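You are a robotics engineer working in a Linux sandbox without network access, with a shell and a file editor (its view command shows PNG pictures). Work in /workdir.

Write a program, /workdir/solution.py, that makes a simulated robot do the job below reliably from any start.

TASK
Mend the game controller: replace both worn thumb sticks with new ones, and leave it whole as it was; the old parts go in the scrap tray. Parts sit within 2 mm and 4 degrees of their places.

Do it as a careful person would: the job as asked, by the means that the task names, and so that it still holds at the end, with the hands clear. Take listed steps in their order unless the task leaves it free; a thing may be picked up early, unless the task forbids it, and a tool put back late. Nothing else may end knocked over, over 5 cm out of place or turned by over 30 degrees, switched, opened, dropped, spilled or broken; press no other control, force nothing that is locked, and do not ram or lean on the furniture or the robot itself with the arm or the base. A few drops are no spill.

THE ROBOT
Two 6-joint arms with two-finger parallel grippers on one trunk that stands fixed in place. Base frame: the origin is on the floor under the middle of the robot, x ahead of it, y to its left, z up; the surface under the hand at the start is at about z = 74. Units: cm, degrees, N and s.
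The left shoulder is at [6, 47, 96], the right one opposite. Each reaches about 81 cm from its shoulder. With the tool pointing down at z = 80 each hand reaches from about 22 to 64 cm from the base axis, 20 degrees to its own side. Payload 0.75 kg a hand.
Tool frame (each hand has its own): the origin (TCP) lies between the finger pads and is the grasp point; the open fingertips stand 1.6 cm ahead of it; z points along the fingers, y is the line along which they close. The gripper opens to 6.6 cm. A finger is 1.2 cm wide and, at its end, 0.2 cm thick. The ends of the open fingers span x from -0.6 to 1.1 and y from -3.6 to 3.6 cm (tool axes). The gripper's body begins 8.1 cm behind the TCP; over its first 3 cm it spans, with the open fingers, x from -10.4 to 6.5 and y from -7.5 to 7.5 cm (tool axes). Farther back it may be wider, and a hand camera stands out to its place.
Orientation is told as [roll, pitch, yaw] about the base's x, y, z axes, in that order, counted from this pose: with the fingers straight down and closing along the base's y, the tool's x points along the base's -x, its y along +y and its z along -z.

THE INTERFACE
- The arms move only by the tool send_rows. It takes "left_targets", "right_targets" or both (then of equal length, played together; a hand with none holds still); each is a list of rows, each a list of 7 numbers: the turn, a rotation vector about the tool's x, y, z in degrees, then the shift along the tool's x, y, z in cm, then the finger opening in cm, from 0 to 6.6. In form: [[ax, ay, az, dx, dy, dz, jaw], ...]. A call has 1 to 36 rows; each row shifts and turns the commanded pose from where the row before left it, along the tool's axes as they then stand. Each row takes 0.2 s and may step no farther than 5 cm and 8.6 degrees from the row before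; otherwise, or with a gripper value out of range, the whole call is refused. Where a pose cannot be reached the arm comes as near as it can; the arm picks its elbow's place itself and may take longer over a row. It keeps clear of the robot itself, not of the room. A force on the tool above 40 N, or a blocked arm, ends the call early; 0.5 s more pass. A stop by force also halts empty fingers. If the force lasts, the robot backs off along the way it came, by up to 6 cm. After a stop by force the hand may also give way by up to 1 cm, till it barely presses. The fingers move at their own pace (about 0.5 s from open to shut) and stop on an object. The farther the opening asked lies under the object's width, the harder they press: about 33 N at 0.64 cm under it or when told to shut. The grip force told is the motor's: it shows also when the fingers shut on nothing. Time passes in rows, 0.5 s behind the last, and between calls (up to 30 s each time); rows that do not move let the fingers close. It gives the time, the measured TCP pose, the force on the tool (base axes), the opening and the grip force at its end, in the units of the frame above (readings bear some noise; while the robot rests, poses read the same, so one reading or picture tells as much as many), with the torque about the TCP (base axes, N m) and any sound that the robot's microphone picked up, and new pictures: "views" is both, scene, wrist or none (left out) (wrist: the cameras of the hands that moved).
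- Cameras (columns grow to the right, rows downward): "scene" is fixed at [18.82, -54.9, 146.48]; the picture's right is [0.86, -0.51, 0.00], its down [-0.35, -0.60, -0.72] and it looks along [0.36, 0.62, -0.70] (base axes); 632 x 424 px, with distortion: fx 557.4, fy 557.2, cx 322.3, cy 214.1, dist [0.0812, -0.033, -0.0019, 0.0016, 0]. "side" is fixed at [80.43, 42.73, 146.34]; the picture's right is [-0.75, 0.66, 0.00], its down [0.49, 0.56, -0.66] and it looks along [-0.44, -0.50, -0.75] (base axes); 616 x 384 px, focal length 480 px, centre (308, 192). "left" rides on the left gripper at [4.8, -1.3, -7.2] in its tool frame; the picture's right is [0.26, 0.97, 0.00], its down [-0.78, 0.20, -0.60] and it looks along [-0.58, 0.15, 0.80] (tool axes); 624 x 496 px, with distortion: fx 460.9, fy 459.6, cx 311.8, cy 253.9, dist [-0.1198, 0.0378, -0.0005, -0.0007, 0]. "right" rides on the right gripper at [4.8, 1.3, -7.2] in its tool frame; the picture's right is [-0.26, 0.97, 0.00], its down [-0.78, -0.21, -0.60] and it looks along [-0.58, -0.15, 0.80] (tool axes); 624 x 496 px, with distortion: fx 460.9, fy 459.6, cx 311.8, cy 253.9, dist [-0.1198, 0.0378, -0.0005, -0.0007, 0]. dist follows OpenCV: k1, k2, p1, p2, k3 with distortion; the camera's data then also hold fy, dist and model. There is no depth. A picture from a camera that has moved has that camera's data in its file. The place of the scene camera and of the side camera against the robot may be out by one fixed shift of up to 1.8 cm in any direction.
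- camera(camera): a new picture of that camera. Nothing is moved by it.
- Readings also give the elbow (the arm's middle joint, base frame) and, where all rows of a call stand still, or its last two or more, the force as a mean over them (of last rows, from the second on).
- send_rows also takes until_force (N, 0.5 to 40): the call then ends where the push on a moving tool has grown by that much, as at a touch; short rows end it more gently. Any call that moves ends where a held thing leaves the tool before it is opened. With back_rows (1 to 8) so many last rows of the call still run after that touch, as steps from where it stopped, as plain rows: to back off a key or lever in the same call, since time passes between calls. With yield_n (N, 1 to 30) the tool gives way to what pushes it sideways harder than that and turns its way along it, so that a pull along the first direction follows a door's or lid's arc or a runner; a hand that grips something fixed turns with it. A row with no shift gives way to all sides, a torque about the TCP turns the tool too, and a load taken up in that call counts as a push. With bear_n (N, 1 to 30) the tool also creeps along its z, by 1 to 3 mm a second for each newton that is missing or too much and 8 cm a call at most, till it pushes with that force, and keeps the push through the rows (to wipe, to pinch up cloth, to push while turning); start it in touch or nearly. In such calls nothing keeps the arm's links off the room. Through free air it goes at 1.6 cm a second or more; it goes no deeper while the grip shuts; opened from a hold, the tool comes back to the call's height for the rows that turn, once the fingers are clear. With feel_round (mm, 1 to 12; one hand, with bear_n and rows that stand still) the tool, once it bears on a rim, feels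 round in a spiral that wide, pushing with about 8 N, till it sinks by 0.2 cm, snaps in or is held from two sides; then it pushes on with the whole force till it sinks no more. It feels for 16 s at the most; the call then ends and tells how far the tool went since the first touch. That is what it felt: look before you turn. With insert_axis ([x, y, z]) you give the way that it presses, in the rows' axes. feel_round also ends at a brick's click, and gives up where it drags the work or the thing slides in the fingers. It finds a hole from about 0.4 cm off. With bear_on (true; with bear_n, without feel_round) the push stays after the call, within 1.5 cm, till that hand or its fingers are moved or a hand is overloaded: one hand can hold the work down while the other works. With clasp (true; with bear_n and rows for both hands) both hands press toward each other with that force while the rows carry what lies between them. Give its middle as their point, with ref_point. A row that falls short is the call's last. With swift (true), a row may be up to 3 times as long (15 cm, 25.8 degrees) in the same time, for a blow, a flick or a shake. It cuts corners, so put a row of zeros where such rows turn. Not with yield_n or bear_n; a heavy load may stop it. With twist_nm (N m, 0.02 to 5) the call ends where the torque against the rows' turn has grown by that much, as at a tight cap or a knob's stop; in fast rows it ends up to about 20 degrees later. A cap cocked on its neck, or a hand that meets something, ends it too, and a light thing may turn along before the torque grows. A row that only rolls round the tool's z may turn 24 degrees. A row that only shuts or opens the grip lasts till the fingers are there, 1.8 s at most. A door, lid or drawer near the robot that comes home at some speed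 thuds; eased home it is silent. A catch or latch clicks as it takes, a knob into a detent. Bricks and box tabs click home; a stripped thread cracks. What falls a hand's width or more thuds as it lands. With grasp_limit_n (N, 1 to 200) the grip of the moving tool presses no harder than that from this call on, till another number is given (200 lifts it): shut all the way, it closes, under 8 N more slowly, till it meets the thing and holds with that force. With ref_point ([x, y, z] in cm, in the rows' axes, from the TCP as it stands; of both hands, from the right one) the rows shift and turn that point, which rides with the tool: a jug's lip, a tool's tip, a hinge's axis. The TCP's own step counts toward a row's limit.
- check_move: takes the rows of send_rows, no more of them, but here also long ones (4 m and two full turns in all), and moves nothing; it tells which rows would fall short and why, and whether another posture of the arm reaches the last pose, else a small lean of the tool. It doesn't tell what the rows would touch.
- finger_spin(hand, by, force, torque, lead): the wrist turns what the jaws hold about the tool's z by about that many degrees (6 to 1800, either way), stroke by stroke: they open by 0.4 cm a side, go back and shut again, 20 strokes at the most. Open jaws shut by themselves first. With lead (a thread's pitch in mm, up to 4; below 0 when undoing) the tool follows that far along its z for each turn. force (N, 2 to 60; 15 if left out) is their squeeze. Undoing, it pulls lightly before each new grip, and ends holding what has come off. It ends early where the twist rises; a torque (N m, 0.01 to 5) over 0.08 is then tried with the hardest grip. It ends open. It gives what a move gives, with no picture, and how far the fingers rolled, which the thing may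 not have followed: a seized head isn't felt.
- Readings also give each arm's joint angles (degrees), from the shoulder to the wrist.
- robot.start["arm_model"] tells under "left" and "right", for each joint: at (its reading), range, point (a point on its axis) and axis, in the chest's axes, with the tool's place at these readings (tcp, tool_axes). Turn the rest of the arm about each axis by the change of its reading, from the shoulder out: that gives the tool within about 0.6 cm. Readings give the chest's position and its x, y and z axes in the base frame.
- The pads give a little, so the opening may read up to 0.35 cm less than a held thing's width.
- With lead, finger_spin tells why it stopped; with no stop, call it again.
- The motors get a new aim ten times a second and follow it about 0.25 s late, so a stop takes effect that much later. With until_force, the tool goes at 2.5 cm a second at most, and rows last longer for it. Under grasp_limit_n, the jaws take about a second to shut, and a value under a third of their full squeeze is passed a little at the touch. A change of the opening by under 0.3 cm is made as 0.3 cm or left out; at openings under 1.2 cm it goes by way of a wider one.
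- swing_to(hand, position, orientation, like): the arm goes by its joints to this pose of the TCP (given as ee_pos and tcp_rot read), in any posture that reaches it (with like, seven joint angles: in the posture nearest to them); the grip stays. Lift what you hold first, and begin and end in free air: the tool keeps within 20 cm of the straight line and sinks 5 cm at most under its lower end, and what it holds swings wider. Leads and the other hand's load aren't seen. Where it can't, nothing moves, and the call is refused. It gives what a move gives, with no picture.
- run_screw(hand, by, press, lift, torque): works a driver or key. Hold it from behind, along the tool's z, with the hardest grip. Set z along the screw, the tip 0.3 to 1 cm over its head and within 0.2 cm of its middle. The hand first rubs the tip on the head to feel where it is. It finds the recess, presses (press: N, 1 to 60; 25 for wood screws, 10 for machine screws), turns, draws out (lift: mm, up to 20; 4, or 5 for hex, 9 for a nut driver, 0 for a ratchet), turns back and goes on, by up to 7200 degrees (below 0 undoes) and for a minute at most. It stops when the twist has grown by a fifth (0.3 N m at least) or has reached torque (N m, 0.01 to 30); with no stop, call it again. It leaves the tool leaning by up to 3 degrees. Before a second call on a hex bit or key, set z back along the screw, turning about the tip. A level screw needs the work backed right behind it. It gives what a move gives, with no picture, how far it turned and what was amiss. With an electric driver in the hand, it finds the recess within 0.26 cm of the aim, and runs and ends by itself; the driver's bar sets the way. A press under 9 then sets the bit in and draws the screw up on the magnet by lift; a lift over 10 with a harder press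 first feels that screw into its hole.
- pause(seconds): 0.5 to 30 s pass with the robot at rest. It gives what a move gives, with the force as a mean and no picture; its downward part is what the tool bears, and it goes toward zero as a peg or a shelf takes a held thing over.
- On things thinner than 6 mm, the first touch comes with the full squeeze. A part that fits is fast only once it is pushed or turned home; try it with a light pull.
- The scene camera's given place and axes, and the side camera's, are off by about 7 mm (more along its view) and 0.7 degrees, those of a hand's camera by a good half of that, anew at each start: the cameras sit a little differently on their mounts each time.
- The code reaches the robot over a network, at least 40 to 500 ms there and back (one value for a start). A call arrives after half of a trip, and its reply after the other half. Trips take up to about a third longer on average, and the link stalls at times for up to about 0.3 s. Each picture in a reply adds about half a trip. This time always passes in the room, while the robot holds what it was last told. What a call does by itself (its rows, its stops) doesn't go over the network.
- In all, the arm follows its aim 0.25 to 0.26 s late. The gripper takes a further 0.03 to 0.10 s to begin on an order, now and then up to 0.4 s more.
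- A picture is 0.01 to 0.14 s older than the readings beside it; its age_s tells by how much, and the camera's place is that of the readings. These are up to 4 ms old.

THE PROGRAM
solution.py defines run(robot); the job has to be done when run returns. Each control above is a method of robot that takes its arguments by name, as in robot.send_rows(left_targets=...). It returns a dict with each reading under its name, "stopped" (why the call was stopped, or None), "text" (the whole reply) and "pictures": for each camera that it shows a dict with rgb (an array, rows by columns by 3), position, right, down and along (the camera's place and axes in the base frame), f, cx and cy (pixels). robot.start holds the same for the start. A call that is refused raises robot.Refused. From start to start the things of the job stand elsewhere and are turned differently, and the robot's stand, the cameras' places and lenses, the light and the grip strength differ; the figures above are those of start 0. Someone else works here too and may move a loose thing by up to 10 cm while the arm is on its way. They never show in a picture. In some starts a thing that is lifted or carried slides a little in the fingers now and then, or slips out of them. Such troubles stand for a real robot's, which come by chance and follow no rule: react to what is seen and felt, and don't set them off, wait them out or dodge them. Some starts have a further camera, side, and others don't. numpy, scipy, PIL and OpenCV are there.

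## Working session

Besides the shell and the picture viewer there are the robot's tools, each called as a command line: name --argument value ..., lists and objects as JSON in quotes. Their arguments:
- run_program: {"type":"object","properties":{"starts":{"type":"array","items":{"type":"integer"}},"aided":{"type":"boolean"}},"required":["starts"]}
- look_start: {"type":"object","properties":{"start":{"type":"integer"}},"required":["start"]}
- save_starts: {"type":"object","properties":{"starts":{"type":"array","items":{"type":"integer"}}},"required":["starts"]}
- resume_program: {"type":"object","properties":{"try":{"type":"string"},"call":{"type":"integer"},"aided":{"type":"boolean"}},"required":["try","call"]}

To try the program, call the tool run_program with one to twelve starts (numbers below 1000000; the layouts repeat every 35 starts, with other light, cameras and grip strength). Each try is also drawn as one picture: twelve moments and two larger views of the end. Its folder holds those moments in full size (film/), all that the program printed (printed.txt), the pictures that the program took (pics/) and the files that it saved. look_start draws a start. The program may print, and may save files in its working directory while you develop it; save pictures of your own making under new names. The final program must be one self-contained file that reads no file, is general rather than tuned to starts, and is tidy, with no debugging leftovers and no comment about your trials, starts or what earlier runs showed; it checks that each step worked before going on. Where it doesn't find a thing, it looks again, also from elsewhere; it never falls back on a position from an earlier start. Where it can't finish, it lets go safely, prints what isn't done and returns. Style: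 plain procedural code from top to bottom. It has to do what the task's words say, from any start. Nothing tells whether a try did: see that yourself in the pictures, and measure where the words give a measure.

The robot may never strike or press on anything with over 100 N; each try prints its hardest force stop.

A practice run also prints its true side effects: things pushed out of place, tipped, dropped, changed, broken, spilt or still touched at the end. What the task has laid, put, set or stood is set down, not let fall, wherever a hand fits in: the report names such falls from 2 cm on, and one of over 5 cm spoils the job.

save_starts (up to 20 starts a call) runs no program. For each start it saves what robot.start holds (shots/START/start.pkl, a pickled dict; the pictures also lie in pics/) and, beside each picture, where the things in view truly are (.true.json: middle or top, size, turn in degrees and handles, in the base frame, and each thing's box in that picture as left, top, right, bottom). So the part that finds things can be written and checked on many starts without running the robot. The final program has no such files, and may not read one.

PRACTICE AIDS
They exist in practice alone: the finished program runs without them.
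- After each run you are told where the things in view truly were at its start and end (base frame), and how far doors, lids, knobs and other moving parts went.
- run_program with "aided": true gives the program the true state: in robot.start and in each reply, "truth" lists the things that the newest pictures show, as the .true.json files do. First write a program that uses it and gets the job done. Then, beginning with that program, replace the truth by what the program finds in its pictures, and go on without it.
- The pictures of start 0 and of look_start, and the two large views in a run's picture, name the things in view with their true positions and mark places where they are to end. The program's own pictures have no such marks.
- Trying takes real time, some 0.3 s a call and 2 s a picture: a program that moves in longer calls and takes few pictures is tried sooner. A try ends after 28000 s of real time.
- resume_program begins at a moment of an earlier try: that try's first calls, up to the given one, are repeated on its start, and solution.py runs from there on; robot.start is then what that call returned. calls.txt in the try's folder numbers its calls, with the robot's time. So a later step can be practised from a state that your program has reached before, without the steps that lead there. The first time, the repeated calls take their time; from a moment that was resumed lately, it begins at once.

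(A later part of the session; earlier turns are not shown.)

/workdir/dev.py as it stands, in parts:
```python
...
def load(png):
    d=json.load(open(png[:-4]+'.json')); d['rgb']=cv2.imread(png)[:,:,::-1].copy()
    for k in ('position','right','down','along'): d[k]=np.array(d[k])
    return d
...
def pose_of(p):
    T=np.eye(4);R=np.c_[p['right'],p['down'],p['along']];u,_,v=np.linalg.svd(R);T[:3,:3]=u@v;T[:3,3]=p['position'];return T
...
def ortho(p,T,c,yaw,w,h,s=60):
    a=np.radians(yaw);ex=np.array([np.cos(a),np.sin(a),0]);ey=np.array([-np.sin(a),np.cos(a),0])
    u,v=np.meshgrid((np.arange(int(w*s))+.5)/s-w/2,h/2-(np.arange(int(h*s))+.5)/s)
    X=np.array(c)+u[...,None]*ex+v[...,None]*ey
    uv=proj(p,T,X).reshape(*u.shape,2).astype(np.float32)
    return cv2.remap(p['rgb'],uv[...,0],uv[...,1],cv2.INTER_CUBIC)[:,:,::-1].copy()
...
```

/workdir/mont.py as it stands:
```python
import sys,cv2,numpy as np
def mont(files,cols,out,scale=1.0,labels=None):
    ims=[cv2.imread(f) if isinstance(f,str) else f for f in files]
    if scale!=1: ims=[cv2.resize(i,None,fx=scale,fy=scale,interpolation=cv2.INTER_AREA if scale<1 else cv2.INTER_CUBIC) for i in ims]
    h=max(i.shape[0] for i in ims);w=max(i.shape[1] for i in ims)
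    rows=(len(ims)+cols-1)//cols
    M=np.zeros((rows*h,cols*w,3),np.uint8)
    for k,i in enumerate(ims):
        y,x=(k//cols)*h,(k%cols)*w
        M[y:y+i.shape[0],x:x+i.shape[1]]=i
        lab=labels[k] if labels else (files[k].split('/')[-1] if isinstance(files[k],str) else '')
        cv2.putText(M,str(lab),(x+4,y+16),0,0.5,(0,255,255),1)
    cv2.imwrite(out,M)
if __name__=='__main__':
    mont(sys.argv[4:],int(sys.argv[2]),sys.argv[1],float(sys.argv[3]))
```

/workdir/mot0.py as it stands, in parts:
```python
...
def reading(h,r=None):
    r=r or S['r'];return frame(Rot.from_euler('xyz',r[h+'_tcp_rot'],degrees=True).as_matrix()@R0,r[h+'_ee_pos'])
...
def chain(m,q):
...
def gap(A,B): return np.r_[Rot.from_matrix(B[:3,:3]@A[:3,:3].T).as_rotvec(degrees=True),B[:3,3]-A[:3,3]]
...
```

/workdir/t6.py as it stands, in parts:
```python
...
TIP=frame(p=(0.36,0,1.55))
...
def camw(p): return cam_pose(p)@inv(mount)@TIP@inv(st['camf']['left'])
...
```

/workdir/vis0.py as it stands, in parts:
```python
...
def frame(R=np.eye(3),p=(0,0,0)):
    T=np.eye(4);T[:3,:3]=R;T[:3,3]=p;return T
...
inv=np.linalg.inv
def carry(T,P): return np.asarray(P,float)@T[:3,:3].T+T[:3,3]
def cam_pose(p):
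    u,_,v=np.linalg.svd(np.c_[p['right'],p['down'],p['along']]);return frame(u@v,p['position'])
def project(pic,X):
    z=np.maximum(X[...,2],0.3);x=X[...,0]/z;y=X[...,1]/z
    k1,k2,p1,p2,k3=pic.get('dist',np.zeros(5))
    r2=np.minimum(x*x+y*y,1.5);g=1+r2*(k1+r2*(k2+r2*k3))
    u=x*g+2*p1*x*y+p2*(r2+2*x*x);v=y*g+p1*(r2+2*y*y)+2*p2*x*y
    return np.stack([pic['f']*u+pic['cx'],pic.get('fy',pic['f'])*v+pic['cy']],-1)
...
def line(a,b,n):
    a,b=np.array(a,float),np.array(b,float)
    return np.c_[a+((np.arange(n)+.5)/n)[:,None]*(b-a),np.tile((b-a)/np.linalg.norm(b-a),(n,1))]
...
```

View /workdir/v/a.png

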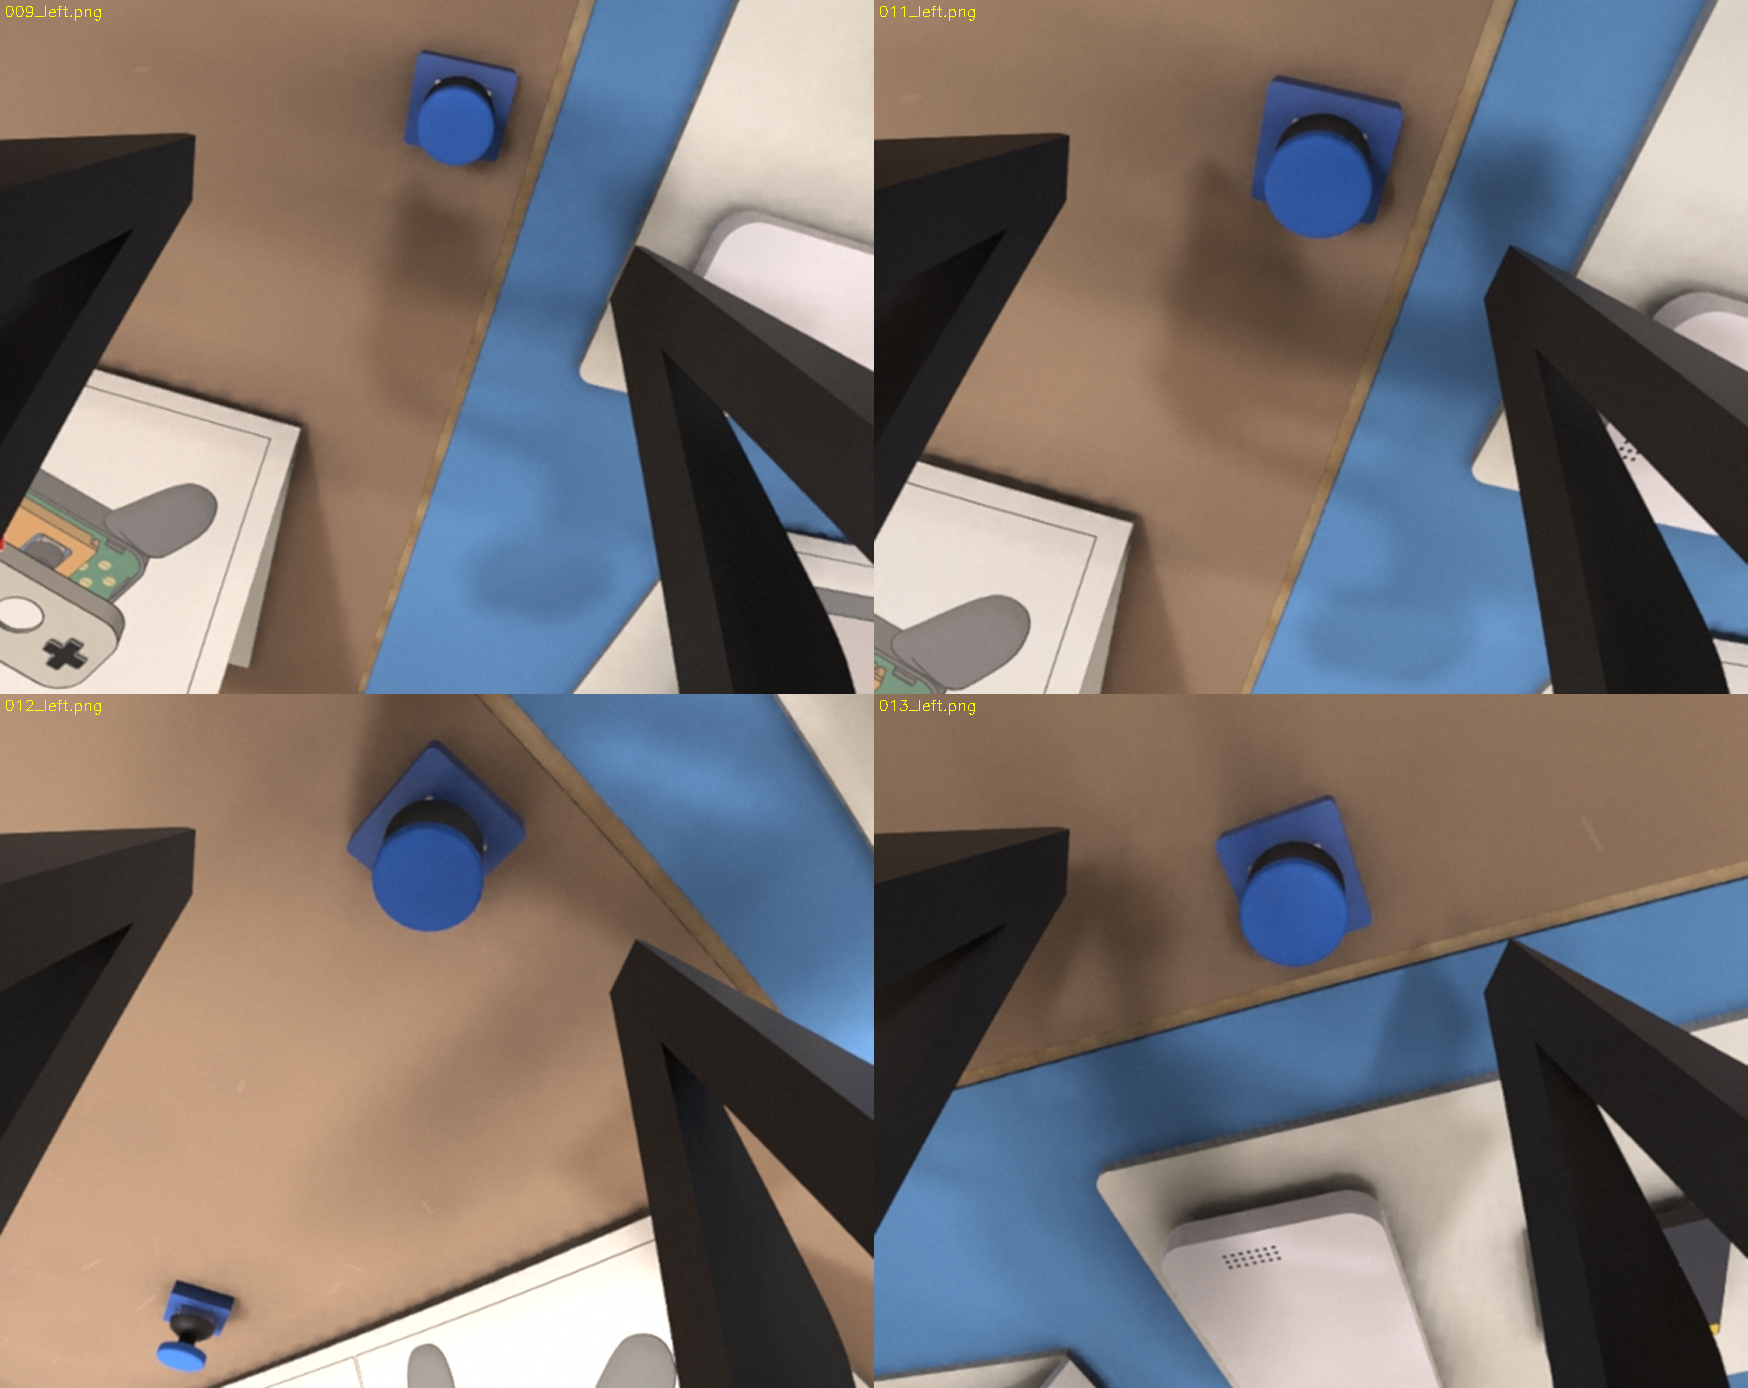

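```bash
cd /workdir && cat > t7.py <<'E'
exec(open('vis0.py').read());exec(open('mot0.py').read())
import sys
st=pickle.load(open(sys.argv[1],'rb'))
print(st['model']['left'])
qp={}
for k,l in enumerate(st['log']):
    h=l['h'];r=l['r'];key=[a for a in r if a.startswith(h) and 'joint' in a][0];q=np.array(r[key])
    F,J=chain(st['model'][h],q);lag=np.linalg.solve(J,gap(reading(h,r),l['aim']))
    q6=q[[0,1,3,4,5,6]];dq=q6-qp.get(h,q6);qp[h]=q6
    print(k+1,h[0],'%-8s'%l['note'][:7],'dq',' '.join('%6.1f'%v for v in dq),' lag',' '.join('%5.2f'%v for v in lag),' q',q6)
print(J.round(2))
E
python3 t7.py runs/009_start32/state.pkl
```

```text
{'at': [41.91, 12.92, 0.0, 80.55, 0.11, 87.59, 41.55], 'range': [[-175.0, 175.0], [-104.0, 70.0], [0.0, 0.0], [2.0, 178.0], [-175.0, 175.0], [-105.0, 126.0], [-175.0, 175.0]], 'point': [[6.0, 47.0, -4.81], [6.0, 47.0, 0.0], [6.0, 47.0, 0.0], [15.31, 38.64, 27.91], [30.17, 25.31, 26.7], [37.6, 18.64, 26.09], [37.44, 18.76, 15.62]], 'axis': [[0.0, 0.0, -1.0], [0.6679, 0.7442, 0.0], [0.0, 0.0, 0.0], [0.6679, 0.7442, 0.0], [-0.7429, 0.6667, 0.0605], [0.6678, 0.7443, -0.0019], [0.0151, -0.011, 0.9998]], 'slides': [False, False, False, False, False, False, False], 'tcp': [37.31, 18.86, 6.12], 'tool_axes': [[-0.9999, 0.0052, 0.0144], [0.0053, 0.9999, 0.0109], [-0.0143, 0.011, -0.9998]]}
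1 l          dq    0.0    0.0    0.0    0.0    0.0    0.0  lag -0.32 -0.78  0.41 -0.14 -0.02  0.63  q [ 33.4   7.  102.2   0.2  71.2  95.4]
2 r          dq    0.0    0.0    0.0    0.0    0.0    0.0  lag  0.23  0.32  0.65  0.20 -0.50 -0.64  q [59.8 30.5 85.3 -1.5 52.6 33.8]
3 r          dq    1.7   -1.4   24.4  -54.4  -39.3   56.3  lag  0.33  0.14  0.41  0.88 -0.17 -0.65  q [ 61.5  29.1 109.7 -55.9  13.3  90.1]
4 r          dq   -0.4    5.7   -0.6  -23.6   -1.9   23.3  lag -0.14  0.66 -0.42 -1.20  0.10  1.53  q [ 61.1  34.8 109.1 -79.5  11.4 113.4]
5 r settle   dq   -0.2    0.5   -0.3   -1.1   -0.1    1.0  lag -0.04  0.63 -0.40 -1.10  0.32  1.81  q [ 60.9  35.3 108.8 -80.6  11.3 114.4]
6 r settle   dq    0.0    0.1    0.0   -1.7    0.2    2.3  lag  0.02  0.66 -0.47  0.70  0.33 -0.23  q [ 60.9  35.4 108.8 -82.3  11.5 116.7]
7 r hold     dq    0.0    0.1   -0.3    1.1    0.4   -0.9  lag -0.01  0.49 -0.22  0.09 -0.15  0.06  q [ 60.9  35.5 108.5 -81.2  11.9 115.8]
8 r          dq    0.0    0.8   -0.8   -7.1   -0.1    6.8  lag  0.00  1.50  0.29 -0.44 -0.21  1.10  q [ 60.9  36.3 107.7 -88.3  11.8 122.6]
9 l          dq   20.5   37.4  -35.4   -0.6   -2.4   61.4  lag  0.06 -0.05 -0.08  0.48  0.10  0.09  q [ 53.9  44.4  66.8  -0.4  68.8 156.8]
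10 l          dq    1.0    1.4    1.2   -3.5   -4.9    1.4  lag  0.18  0.37  0.30  0.40 -0.11 -0.04  q [ 54.9  45.8  68.   -3.9  63.9 158.2]
11 l settle   dq    0.0    1.0    0.2    0.3   -0.5    0.0  lag  0.31  0.25  0.44  0.42 -0.27 -0.07  q [ 54.9  46.8  68.2  -3.6  63.4 158.2]
12 l          dq    0.0    1.3    0.2    0.0   -1.7    0.0  lag  0.30  0.43  0.36  0.38 -0.27  0.03  q [ 54.9  48.1  68.4  -3.6  61.7 158.2]
13 l settle   dq    0.0    0.7    0.1    0.0   -0.3    0.0  lag  0.42  0.22  0.53  0.25 -0.47 -0.01  q [ 54.9  48.8  68.5  -3.6  61.4 158.2]
14 l settle   dq    0.2    0.1   -0.1   -0.1    0.0    0.0  lag  0.32  0.08  0.64  0.35 -0.77 -0.15  q [ 55.1  48.9  68.4  -3.7  61.4 158.2]
15 l settle   dq    0.0    0.0    0.2    0.1   -0.7    0.0  lag  0.27 -0.09  0.68  0.29 -0.41 -0.27  q [ 55.1  48.9  68.6  -3.6  60.7 158.2]
16 l settle   dq    0.0    0.0    0.2    0.0   -0.1   -0.1  lag  0.20 -0.25  0.57  0.24 -0.29 -0.30  q [ 55.1  48.9  68.8  -3.6  60.6 158.1]
17 l grip     dq    0.0    0.0    0.0   -0.1    0.1    0.0  lag  0.24 -0.24  0.52  0.39 -0.30 -0.22  q [ 55.1  48.9  68.8  -3.7  60.7 158.1]
18 l pull     dq   -0.1    0.0    0.0    0.0    0.1   -0.1  lag  0.27 -0.74  0.47  0.30  0.21 -0.18  q [ 55.   48.9  68.8  -3.7  60.8 158. ]
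19 l pull     dq    0.0    0.0    0.0    0.1    0.4    0.0  lag  0.24 -1.25  0.54  0.38  0.24 -0.25  q [ 55.   48.9  68.8  -3.6  61.2 158. ]
20 l pull     dq    0.0   -0.3   -0.1    0.1    0.9   -0.1  lag  0.27 -1.49  0.49  0.29 -0.04 -0.15  q [ 55.   48.6  68.7  -3.5  62.1 157.9]
21 l          dq    0.0   -2.8   -0.9   -0.3    5.6   -0.1  lag  0.01 -1.29 -0.34  0.34 -0.10 -0.23  q [ 55.   45.8  67.8  -3.8  67.7 157.8]
22 l          dq   -1.7  -23.4   47.1   -0.8  -26.0    0.1  lag  0.06 -0.59  0.27  0.12 -0.30  0.12  q [ 53.3  22.4 114.9  -4.6  41.7 157.9]
23 l          dq    0.0    3.9    0.3   -0.3   -5.3    0.2  lag  0.04  0.58  0.27 -0.02 -0.37  0.51  q [ 53.3  26.3 115.2  -4.9  36.4 158.1]
24 l touch    dq    0.0    1.5    0.0   -0.4   -1.5    0.5  lag  0.06  2.07  0.30 -0.06 -1.86  0.53  q [ 53.3  27.8 115.2  -5.3  34.9 158.6]
25 l          dq    0.0    0.0    0.0   -0.2    0.6    0.3  lag  0.05 -0.00  0.05  0.05 -0.69 -0.15  q [ 53.3  27.8 115.2  -5.5  35.5 158.9]
26 l          dq    0.0   -6.3   -0.7    0.8    8.2   -0.5  lag  0.02 -0.95  0.04  0.14 -0.83 -0.74  q [ 53.3  21.5 114.5  -4.7  43.7 158.4]
27 l          dq    2.6   24.6  -54.7    1.3   29.5    0.3  lag  0.32  0.06 -0.64  0.31 -0.09 -0.23  q [ 55.9  46.1  59.8  -3.4  73.2 158.7]
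28 l          dq   -2.7  -11.2   24.3   -0.2  -12.6 -182.0  lag -0.29 -1.12  0.11  0.15 -0.20 -0.82  q [ 53.2  34.9  84.1  -3.6  60.6 -23.3]
29 l          dq    6.0    5.1  -12.9    0.1    8.3   94.5  lag  0.08  0.14 -0.49  0.21 -1.04  0.53  q [59.2 40.  71.2 -3.5 68.9 71.2]
30 l          dq   -3.2    5.3   -2.6    0.0   -3.3   -2.5  lag  0.00  0.41 -0.47  0.18 -0.85 -0.03  q [56.  45.3 68.6 -3.5 65.6 68.7]
31 l          dq   -0.3    0.7    0.4   -0.2   -1.8   89.6  lag -0.33  0.26  0.10  0.39 -0.66 -0.12  q [ 55.7  46.   69.   -3.7  63.8 158.3]
32 l          dq    0.0    0.0    0.1    0.2   -0.2    0.0  lag -0.23  0.21  0.10  0.10 -0.50 -0.02  q [ 55.7  46.   69.1  -3.5  63.6 158.3]
33 l settle   dq   -0.4    1.8    0.1    0.0   -2.0    0.0  lag -0.13  0.32  0.21  0.13 -0.76  0.05  q [ 55.3  47.8  69.2  -3.5  61.6 158.3]
34 l settle   dq    0.0    0.8    0.0    0.0   -0.7    0.0  lag -0.15  0.20  0.26  0.18 -0.75  0.02  q [ 55.3  48.6  69.2  -3.5  60.9 158.3]
35 l settle   dq    0.0    0.0    0.1    0.2   -0.5    0.0  lag -0.18  0.27  0.25  0.07 -0.52 -0.04  q [ 55.3  48.6  69.3  -3.3  60.4 158.3]
36 l settle   dq    0.0    0.2    0.0    0.0    0.0    0.0  lag -0.20  0.16  0.34  0.02 -0.62 -0.08  q [ 55.3  48.8  69.3  -3.3  60.4 158.3]
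37 l grip     dq    0.0    0.0    0.0   -0.2    0.2    0.1  lag -0.16  0.14  0.32  0.10 -0.76 -0.08  q [ 55.3  48.8  69.3  -3.5  60.6 158.4]
38 l pull     dq    0.0    0.0    0.0    0.1    0.4    0.0  lag -0.18 -0.33  0.23  0.04 -0.56 -0.18  q [ 55.3  48.8  69.3  -3.4  61.  158.4]
39 l pull     dq    0.1    0.0   -0.1    0.1    0.7    0.0  lag -0.20 -0.86  0.28 -0.06 -0.66 -0.15  q [ 55.4  48.8  69.2  -3.3  61.7 158.4]
40 l pull     dq    0.0   -0.1   -0.3   -0.1    0.9    0.0  lag -0.23 -1.35  0.52  0.09 -1.00 -0.24  q [ 55.4  48.7  68.9  -3.4  62.6 158.4]
41 l pull     dq    0.0   -0.1   -0.1    0.0    0.5    0.0  lag -0.19 -1.70  0.54  0.07 -0.90 -0.30  q [ 55.4  48.6  68.8  -3.4  63.1 158.4]
42 l pull     dq   -0.1   -0.5   -0.1    0.0    0.6    0.0  lag -0.23 -1.70  0.46  0.12 -0.91 -0.36  q [ 55.3  48.1  68.7  -3.4  63.7 158.4]
43 l pull     dq    0.0   -0.6    0.0    0.0    0.4    0.0  lag -0.23 -1.56  0.33  0.14 -0.70 -0.37  q [ 55.3  47.5  68.7  -3.4  64.1 158.4]
44 l pull     dq    0.0   -0.4    0.0    0.0    0.5    0.0  lag -0.20 -1.66  0.20  0.19 -0.57 -0.47  q [ 55.3  47.1  68.7  -3.4  64.6 158.4]
45 l pull     dq    0.0   -0.5    0.0    0.0    0.8    0.0  lag -0.18 -1.58  0.01  0.17 -0.68 -0.44  q [ 55.3  46.6  68.7  -3.4  65.4 158.4]
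46 l pull     dq    0.0   -0.5    0.0    0.0    0.4   -0.1  lag -0.17 -1.55 -0.05  0.17 -0.65 -0.42  q [ 55.3  46.1  68.7  -3.4  65.8 158.3]
47 l pull     dq    0.0   -0.6   -0.1    0.0    0.5    0.0  lag -0.16 -1.32 -0.31  0.19 -0.40 -0.43  q [ 55.3  45.5  68.6  -3.4  66.3 158.3]
48 l          dq    0.0    0.0   -0.3    0.0    2.3    0.0  lag -0.01 -1.28 -0.21  0.05 -0.45 -0.13  q [ 55.3  45.5  68.3  -3.4  68.6 158.3]
49 l          dq  -11.3  -18.4   37.3   -0.5  -22.1   -9.7  lag -0.15 -0.54  0.12  0.28 -0.82 -0.98  q [ 44.   27.1 105.6  -3.9  46.5 148.6]
50 l          dq    0.0    3.2    0.4   -0.4   -4.9    0.0  lag -0.17  0.72  0.18  0.31 -0.90 -0.52  q [ 44.   30.3 106.   -4.3  41.6 148.6]
51 l touch    dq    0.0    2.0    0.0   -0.1   -1.9    0.2  lag -0.11  1.47  0.15  0.07 -1.80 -0.24  q [ 44.   32.3 106.   -4.4  39.7 148.8]
52 l          dq    0.0    0.0    0.3    0.0    0.0    0.0  lag -0.03  0.04 -0.27  0.05  0.01 -0.07  q [ 44.   32.3 106.3  -4.4  39.7 148.8]
53 l          dq    0.0   -5.8   -0.2    0.4    7.1   -0.3  lag -0.07 -0.79 -0.74  0.19  0.25 -0.62  q [ 44.   26.5 106.1  -4.   46.8 148.5]
54 l          dq   11.9   19.6  -46.5    0.7   26.7    9.6  lag  0.32  0.09 -0.47  0.07 -0.24  0.35  q [ 55.9  46.1  59.6  -3.3  73.5 158.1]
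55 l          dq   -2.9  -11.5   24.8   -0.1  -13.0 -181.9  lag -0.14 -0.83 -0.26 -0.04  0.04 -0.39  q [ 53.   34.6  84.4  -3.4  60.5 -23.8]
56 l          dq    5.9    5.1  -12.8   -0.1    8.0   94.9  lag  0.34  0.37 -0.76  0.11 -0.72  0.72  q [58.9 39.7 71.6 -3.5 68.5 71.1]
57 l          dq   -3.0    5.5   -2.9    0.1   -3.1   -2.8  lag  0.07  0.44 -0.48  0.14 -0.76  0.35  q [55.9 45.2 68.7 -3.4 65.4 68.3]
58 l          dq   -1.6   -1.3    6.2    0.0   -4.2   -1.1  lag -0.02 -1.30  0.26  0.05 -0.48 -0.05  q [54.3 43.9 74.9 -3.4 61.2 67.2]
[[ 0.    0.81  0.81 -0.51  0.83 -0.04]
 [ 0.    0.58  0.58  0.71  0.56 -0.03]
 [-1.    0.    0.    0.48  0.05  1.  ]
 [-0.72 -0.17 -0.35 -0.25 -0.2   0.  ]
 [-0.54  0.24  0.49 -0.17  0.29  0.  ]
 [-0.   -0.9  -0.46 -0.02  0.    0.  ]]
```

```bash
cd /workdir && cat > t8.py <<'E'
from t6 import *
Ts=pickle.load(open('v/Ts.pkl','rb'))
for k,T in zip((79,81,83,84,85),Ts):
    p=load(R+'pics/0%d_left.png'%k);W=camw(p)@T
    H=cam_pose(p)@inv(mount)@TIP
    z=W[:3,2];v=np.cross(z,[0,0,1]);Ec=Rot.from_rotvec(v).as_matrix()
    W2=frame(Ec@W[:3,:3],H[:3,3]+Ec@(W[:3,3]-H[:3,3]))
    print(k,W[:3,3].round(2),np.degrees(v).round(1),W2[:3,3].round(2),np.degrees(np.arctan2(W2[1,0],W2[0,0])).round(1))
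E
python3 t8.py; grep -n "TRUTH\|look" runs/009_start32/printed.txt | cut -c1-200
```

```text
79 [38.09  3.56 74.08] [ 0.3  2.8 -0. ] [37.66  3.59 74.1 ] -77.1
81 [37.61  3.94 74.21] [-0.2  2.5  0. ] [37.3   3.91 74.17] -77.2
83 [38.96  2.67 74.39] [-0.2  2.6  0. ] [38.58  2.64 74.15] -79.6
84 [39.6   2.3  74.27] [-0.4  3.   0. ] [39.35  2.27 74.12] -80.5
85 [37.72  3.57 74.14] [ 0.1  2.8 -0. ] [37.56  3.57 74.09] -78.0
5:  look right [37.33  2.7  73.91][ -2.    0.2 -78.1] 284 350 hand in obj [ 4.2  -6.64 10.49][  4.6 -12.3 104.5]
7:  look right [38.27  2.55 73.92][ -0.8   0.2 -78.6] 222 350 hand in obj [ 5.52 -5.74  4.98][ 12.5 -33.9  98.2]
14:  look left [38.12  3.32 74.11][  3.6  -0.3 -78.4] 194 223 hand in obj [-0.49 -0.02  6.82][   3.2   -0.6 -178.9]
17:  look left [37.98  3.31 74.12][  3.6  -0.3 -78.6] 209 247 hand in obj [-0.04  0.26  3.93][  -0.    -0.1 -179.6]
23:  look left [37.87  3.35 74.11][  3.4  -0.2 -78.7] 204 251 hand in obj [ 0.05 -0.04  1.65][  -0.1   -0.  -179.9]
31:   TRUTH game controller [35.4, 4.0, 75.2] -76.0 2 [73.9, 76.5]
32:   TRUTH controller faceplate [37.7, 4.5, 76.6] -76.0 2 [75.7, 77.5]
37:   TRUTH controller faceplate [29.9, 17.8, 74.7] -76.0 1 [74.0, 75.4]
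40:   TRUTH controller faceplate [29.9, 17.8, 74.6] -76.0 0 [74.0, 75.3]
72:   TRUTH game controller [35.2, 4.1, 75.1] -74.0 1 [74.0, 76.3]
73:   TRUTH stick retainer [37.2, 4.9, 79.3] -76.0 2 [78.7, 79.9]
78:   TRUTH stick retainer [36.8, 19.5, 74.5] -76.0 1 [74.0, 75.0]
81:   TRUTH stick retainer [36.8, 19.5, 74.4] -76.0 0 [74.0, 74.8]
```

```bash
cd /workdir && python3 - <<'E'
import pickle
st=pickle.load(open('runs/009_start32/state.pkl','rb'))
for k,l in enumerate(st['log']):
    if k in (7,8,16,19,20,21,25,26,27,28,29,30,31,52,53,54,55,56,57): r=l['r'];print(k+1,r['left_ee_pos'],r['left_contact_force'],r['right_ee_pos'],r['right_contact_force'],r['right_gripper_width'])
print(st['log'][-1]['r'].keys())
print(st['log'][23]['r']['text'])
E
```

```text
8 [37.47, 26.26, 95.29] [3.3, -1.8, -1.4] [34.67, -3.95, 76.44] [-4.5, -8.0, 15.3] 2.99
9 [37.48, 4.09, 82.47] [-6.3, 7.7, 1.1] [34.69, -3.91, 76.44] [-4.9, -6.9, 14.4] 2.99
17 [37.63, 3.69, 77.3] [-1.6, 2.6, 0.0] [34.75, -3.85, 76.46] [-3.8, -4.8, 12.2] 2.99
20 [37.44, 3.96, 77.62] [4.4, -6.0, -3.4] [34.55, -3.59, 76.47] [-0.7, -2.5, 9.3] 2.99
21 [37.21, 4.49, 80.71] [0.9, -0.4, -3.9] [34.55, -3.58, 76.47] [-2.0, -3.4, 10.6] 2.99
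22 [29.36, 17.42, 79.49] [3.0, -4.9, -4.3] [34.56, -3.58, 76.47] [-1.8, -3.0, 10.7] 2.99
26 [29.33, 17.57, 80.22] [0.2, -1.4, -4.4] [34.57, -3.56, 76.46] [-0.6, 0.1, -0.1] 2.99
27 [37.72, 2.16, 84.39] [-4.7, 8.4, 0.6] [34.57, -3.57, 76.47] [-0.3, 0.0, 0.9] 2.99
28 [35.89, 8.89, 82.73] [3.9, -7.2, -2.5] [34.53, -3.54, 76.47] [-0.9, 0.7, 0.0] 2.99
29 [33.51, 3.14, 84.32] [-7.5, 12.7, 2.0] [35.53, -4.25, 76.46] [3.3, -2.5, 1.3] 2.99
30 [36.66, 3.58, 80.77] [-8.2, 12.9, 5.3] [36.07, -4.66, 76.43] [3.5, -5.2, -0.9] 2.99
31 [36.98, 3.57, 79.93] [-0.3, -1.5, 2.6] [34.68, -3.68, 76.45] [-0.3, -0.3, 0.6] 2.99
32 [37.0, 3.54, 79.88] [0.6, -1.4, 1.4] [34.68, -3.68, 76.45] [-0.4, -1.0, 0.2] 2.99
53 [36.21, 19.21, 79.93] [0.4, -0.4, -4.2] [34.46, -3.52, 76.43] [-0.7, -0.8, 0.1] 2.99
54 [37.68, 2.09, 84.5] [-5.0, 8.4, 0.4] [34.47, -3.52, 76.44] [-0.5, -0.3, -0.2] 2.99
55 [35.9, 8.99, 82.81] [4.6, -7.5, -2.3] [34.43, -3.49, 76.44] [-0.1, 0.5, 0.5] 2.99
56 [33.68, 3.23, 84.4] [-6.8, 12.7, 1.4] [35.36, -4.16, 76.44] [2.0, -2.9, 1.2] 2.99
57 [36.72, 3.58, 80.79] [-8.5, 12.6, 5.3] [36.01, -4.64, 76.41] [3.8, -3.5, 0.1] 2.99
58 [36.89, 5.89, 79.1] [4.7, -8.4, -4.0] [34.64, -3.66, 76.43] [0.2, -0.5, 0.4] 2.99
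dict_keys(['stopped', 'text', 'time_s', 'left_ee_pos', 'left_tcp_rot', 'left_contact_force', 'left_ft_torque', 'left_gripper_width', 'left_gripper_force', 'left_joint angles', 'left_elbow', 'right_ee_pos', 'right_tcp_rot', 'right_contact_force', 'right_ft_torque', 'right_gripper_width', 'right_gripper_force', 'right_joint angles', 'right_elbow', "left joints allow a turn about the tool's z of", 'chest position', 'chest axes', 'truth'])
time_s: 36.4
left_ee_pos: [29.59, 17.11, 75.83]
left_tcp_rot: [-3.7, 0.6, 101.0]
left_contact_force: [-0.5, 0.3, 0.9]
left_ft_torque: [-0.12, 0.09, -0.05]
left_gripper_width: 5.32
left_gripper_force: 26.8
left_joint angles: [53.3, 27.8, 0.0, 115.2, -5.3, 34.9, 158.6]
left_elbow: [17.49, 31.48, 119.68]
right_ee_pos: [34.58, -3.54, 76.47]
right_tcp_rot: [13.7, -35.4, 18.9]
right_contact_force: [0.1, 1.0, 1.4]
right_ft_torque: [-0.03, -0.09, 0.14]
right_gripper_width: 2.99
right_gripper_force: 26.9
right_joint angles: [61.1, 36.6, 0.0, 107.3, -89.3, 11.6, 123.2]
right_elbow: [17.01, -27.09, 116.51]
left joints allow a turn about the tool's z of: [330.0, -10.0]
chest position: [0.0, -0.01, 96.0]
chest axes: [[1.0, 0.0, 0.0001], [0.0, 1.0, 0.0], [-0.0001, 0.0, 1.0]]
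stopped in row 8 (left hand): the force on the tool changed by as much as was asked; the commanded pose now lies on the row's line, as far along as the tool got
```

View /workdir/runs/009_start32/film.png

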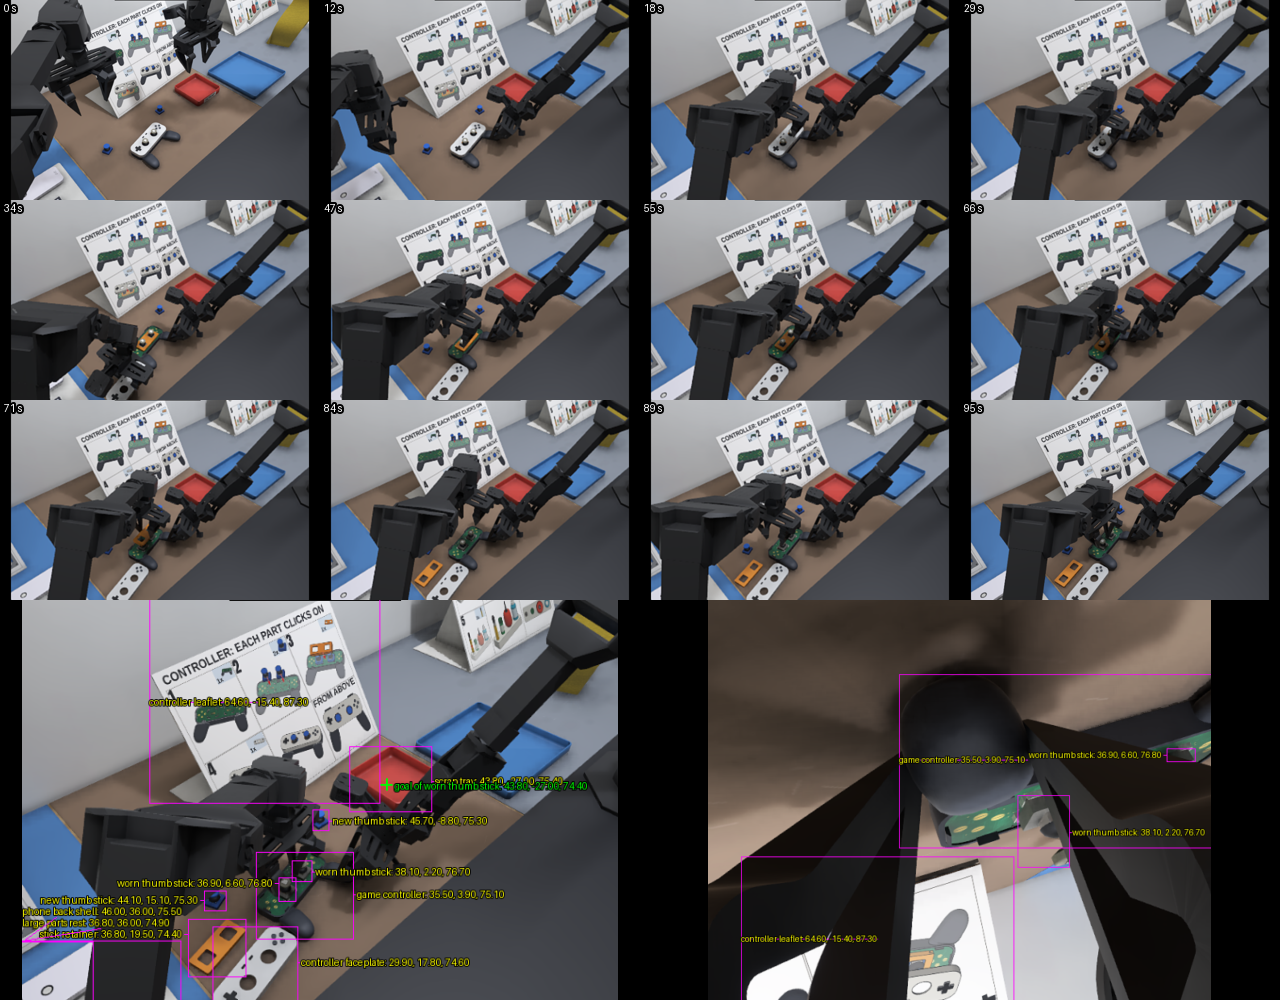

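```bash
cd /workdir && cat summ.py; python3 summ.py | head -40 | cut -c1-260; python3 -c "import matplotlib; print(matplotlib.__version__)"
```

```text
import json,glob,pickle
for s in range(40):
    T={}
    things=[]
    for f in glob.glob(f'shots/{s}/pics/*.true.json'):
        for t in json.load(open(f))['things']:
            k=(t['name'],tuple(t.get('centre',t.get('top'))))
            T[k]=t
    d=pickle.load(open(f'shots/{s}/start.pkl','rb'))
    print(s,list(d['pictures']),'L',d['left_ee_pos'],'R',d['right_ee_pos'], 'scene',d['pictures']['scene']['position'], 'chest',d['chest position'])
    for k,t in sorted(T.items()):
        if any(w in k[0] for w in ('game','new','scrap tray')): print('    ',k[0],k[1],t['yaw'],t['size'])
    print('      others:',sorted(set(k[0] for k in T if not any(w in k[0] for w in ('game','new','scrap','worn','retain','facepl')))))
0 ['scene', 'right', 'left', 'side'] L [35.21, 22.43, 98.8] R [28.15, -6.25, 105.2] scene [ 18.82 -54.9  146.48] chest [-0.01, 0.01, 95.99]
     game controller (40.0, 9.0, 75.1) -131.0 [14.9, 11.0, 2.1]
     new thumb stick (52.6, 27.0, 75.3) -88.0 [2.6, 2.4, 2.5]
     new thumb stick (59.1, 6.4, 75.3) -71.0 [2.6, 2.4, 2.5]
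     scrap tray (53.8, -22.0, 75.4) -90.0 [13.0, 13.0, 2.8]
      others: ['flat battery', 'large parts rest', 'phone back shell', 'phone frame']
1 ['scene', 'right', 'left', 'side'] L [37.89, 25.85, 103.69] R [33.29, -11.54, 99.68] scene [ -5.54 -41.36 132.94] chest [-0.01, -0.01, 95.99]
     game controller (37.7, 6.8, 75.1) -104.0 [14.9, 11.0, 2.1]
     new thumb stick (48.6, 10.4, 75.3) 78.0 [2.6, 2.4, 2.5]
     new thumb stick (51.2, 18.1, 75.3) -68.0 [2.6, 2.4, 2.5]
     scrap tray (48.8, -12.0, 75.4) -90.0 [13.0, 13.0, 2.8]
      others: ['cloth tray', 'controller leaflet', 'flat battery', 'large parts rest', 'phone back shell', 'phone frame']
2 ['scene', 'right', 'left', 'side'] L [43.68, 27.23, 99.9] R [32.23, -14.48, 102.72] scene [  0.33  88.92 151.02] chest [0.0, 0.0, 96.0]
     game controller (38.9, 1.4, 75.1) -100.0 [14.9, 11.0, 2.1]
     new thumb stick (51.3, 10.1, 75.3) -34.0 [2.6, 2.4, 2.5]
     new thumb stick (51.4, 22.2, 75.3) -103.0 [2.6, 2.4, 2.5]
     scrap tray (48.8, -17.0, 75.4) -90.0 [13.0, 13.0, 2.8]
      others: ['cloth tray', 'controller leaflet', 'flat battery', 'large parts rest', 'phone back shell', 'phone frame']
3 ['scene', 'right', 'left', 'side'] L [31.76, 15.63, 103.19] R [27.36, -9.16, 105.66] scene [ 42.51  62.36 147.14] chest [-0.01, -0.01, 95.99]
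     game controller (37.9, -3.3, 75.1) -113.0 [14.9, 11.0, 2.1]
     new thumb stick (46.8, 11.5, 75.3) 81.0 [2.6, 2.4, 2.5]
     new thumb stick (50.0, 18.8, 75.3) 73.0 [2.6, 2.4, 2.5]
     scrap tray (55.1, 0.3, 75.4) 9.0 [13.0, 13.0, 2.8]
      others: ['flat battery', 'large parts rest', 'phone frame']
4 ['scene', 'right', 'left', 'side'] L [37.95, 17.46, 98.45] R [36.08, -20.87, 97.85] scene [ 63.61  48.21 133.76] chest [0.01, 0.0, 96.0]
     game controller (36.1, 3.0, 75.1) -129.0 [14.9, 11.0, 2.1]
     new thumb stick (39.1, -11.0, 75.3) -33.0 [2.6, 2.4, 2.5]
     new thumb stick (50.2, 9.2, 75.3) 103.0 [2.6, 2.4, 2.5]
     scrap tray (43.8, -22.0, 75.4) -90.0 [13.0, 13.0, 2.8]
      others: ['cloth tray', 'controller leaflet', 'flat battery', 'large parts rest', 'phone back shell', 'phone frame']
5 ['scene', 'right', 'left', 'side'] L [39.8, 27.42, 101.29] R [34.73, -5.77, 101.64] scene [ 63.73  66.42 133.24] chest [-0.0, -0.01, 96.0]
     game controller (34.1, 13.2, 75.1) -141.0 [14.9, 11.0, 2.1]
     new thumb stick (54.5, 6.0, 75.3) 159.0 [2.6, 2.4, 2.5]
     new thumb stick (56.2, 16.9, 75.3) 22.0 [2.6, 2.4, 2.5]
     scrap tray (45.6, -6.2, 75.4) -157.0 [13.0, 13.0, 2.8]
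      others: ['cloth tray', 'controller leaflet', 'flat battery', 'large parts rest', 'phone back shell', 'phone frame']
6 ['scene', 'right', 'left', 'side'] L [37.74, 42.8, 101.97] R [28.76, -0.99, 104.62] scene [  2.18  74.19 133.97] chest [-0.01, -0.02, 96.0]
     game controller (38.5, 15.2, 75.1) -35.0 [14.9, 11.0, 2.1]
     new thumb stick (29.7, 37.2, 75.3) -138.0 [2.6, 2.4, 2.5]
     new thumb stick (46.1, 30.7, 75.3) -22.0 [2.6, 2.4, 2.5]Traceback (most recent call last):
  File "/workdir/summ.py", line 12, in <module>
    if any(w in k[0] for w in ('game','new','scrap tray')): print('    ',k[0],k[1],t['yaw'],t['size'])
                                                            ~~~~~^^^^^^^^^^^^^^^^^^^^^^^^^^^^^^^^^^^^^
BrokenPipeError: [Errno 32] Broken pipe
Traceback (most recent call last):
  File "<string>", line 1, in <module>
    import matplotlib; print(matplotlib.__version__)
    ^^^^^^^^^^^^^^^^^
ModuleNotFoundError: No module named 'matplotlib'
```

```bash
cd /workdir && cat > lay.py <<'E'
import json,glob,pickle,numpy as np,cv2
from dev import *
def things(s):
    T={}
    for f in glob.glob(f'shots/{s}/pics/*.true.json'):
        for t in json.load(open(f))['things']: T[(t['name'],tuple(t.get('centre',t.get('top'))))]=t
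    return list(T.values())
def start(s): return pickle.load(open(f'shots/{s}/start.pkl','rb'))
if __name__=='__main__':
    ims=[];k=3.0
    for s in range(35):
        d=start(s);cams=[c for c in ('scene','side') if c in d['pictures']]
        # median-ish ortho: brightest of fixed cameras
        O=[ortho(d['pictures'][c],pose_of(d['pictures'][c]),[48,2,74],-90,88,70,k) for c in cams]
        im=O[0].copy()
        for o in O[1:]:
            m=(im.max(2)<70);im[m]=o[m]
        px=lambda x,y:(int((46-y)*k),int((83-x)*k))
        for t in things(s):
            if 'centre' not in t or any(w in t['name'] for w in('worn','retain','phone','batt')):continue
            a=np.radians(t['yaw']);R=np.array([[np.cos(a),-np.sin(a)],[np.sin(a),np.cos(a)]])
            P=[px(*(t['centre'][:2]+R@(np.array(t['size'][:2])*q/2))) for q in ((1,1),(-1,1),(-1,-1),(1,-1))]
            cv2.polylines(im,[np.array(P)],True,(0,255,0) if 'new' in t['name'] else (0,255,255),1)
        for y in(47,-47):cv2.circle(im,px(6,y),int(56*k),(255,0,255),1)
        ims.append(im)
    mont(ims,7,'v/a.png',labels=list(range(35)))
E
python3 lay.py
```

```text
(no output)
```

View /workdir/v/a.png

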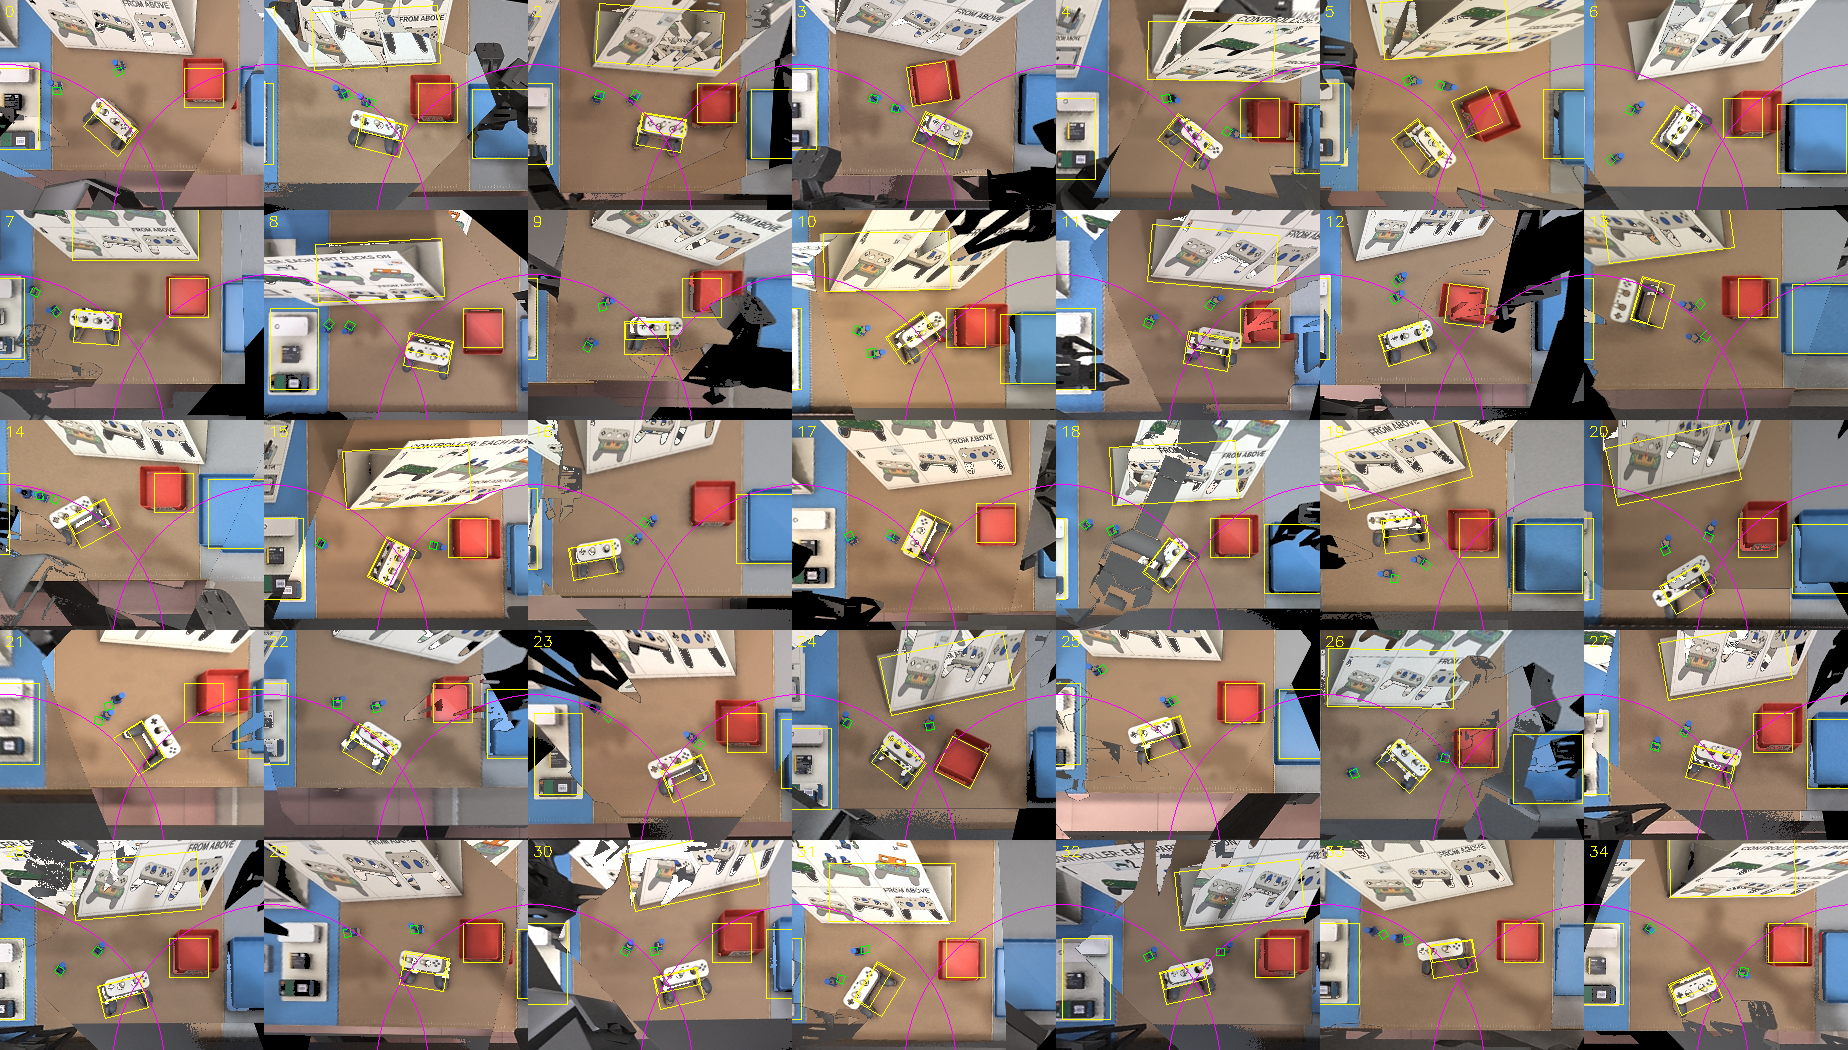

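```bash
cd /workdir && cat > t9.py <<'E'
from lay import *
from vis0 import *
BOX=[(-2.6,2.6,-7.5,7.5,-11.2,-8.1),(3,6.5,-2.2,2.2,-11,-6.5),(-10.4,-5.5,-4,4,-14.5,-10),(-3.3,3.3,-3.3,3.3,-23,-11)]
out=[]
for s in range(40):
    d=start(s)
    for c in ('scene','side'):
        if c not in d['pictures']:continue
        p=d['pictures'][c]
        for h in('left','right'):
            T=inv(cam_pose(p))@frame(rot(d[h+'_tcp_rot']),d[h+'_ee_pos'])
            u=project(p,carry(T,[0,0,-10]));H,W=p['rgb'].shape[:2]
            if 110<u[0]<W-110 and 100<u[1]<H-100:
                S=3;im=cv2.resize((255*(p['rgb'][:,:,::-1]/255.)**0.5).astype(np.uint8),None,fx=S,fy=S,interpolation=cv2.INTER_CUBIC)
                for b in BOX:
                    V=np.array([[x,y,z] for x in b[:2] for y in b[2:4] for z in b[4:]]);U=(project(p,carry(T,V))*S).astype(int)
                    for i in range(8):
                        for j in(1,2,4):
                            if not i&j:cv2.line(im,tuple(U[i]),tuple(U[i|j]),(0,255,0),1)
                x,y=(u*S).astype(int);out.append((T[2,3],im[y-300:y+300,x-300:x+300],f'{s}{c}{h}'))
print(len(out))
mont([o[1] for o in out[:12]],4,'v/a.png',0.75,[o[2] for o in out[:12]])
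E
python3 t9.py
```

```text
63
```

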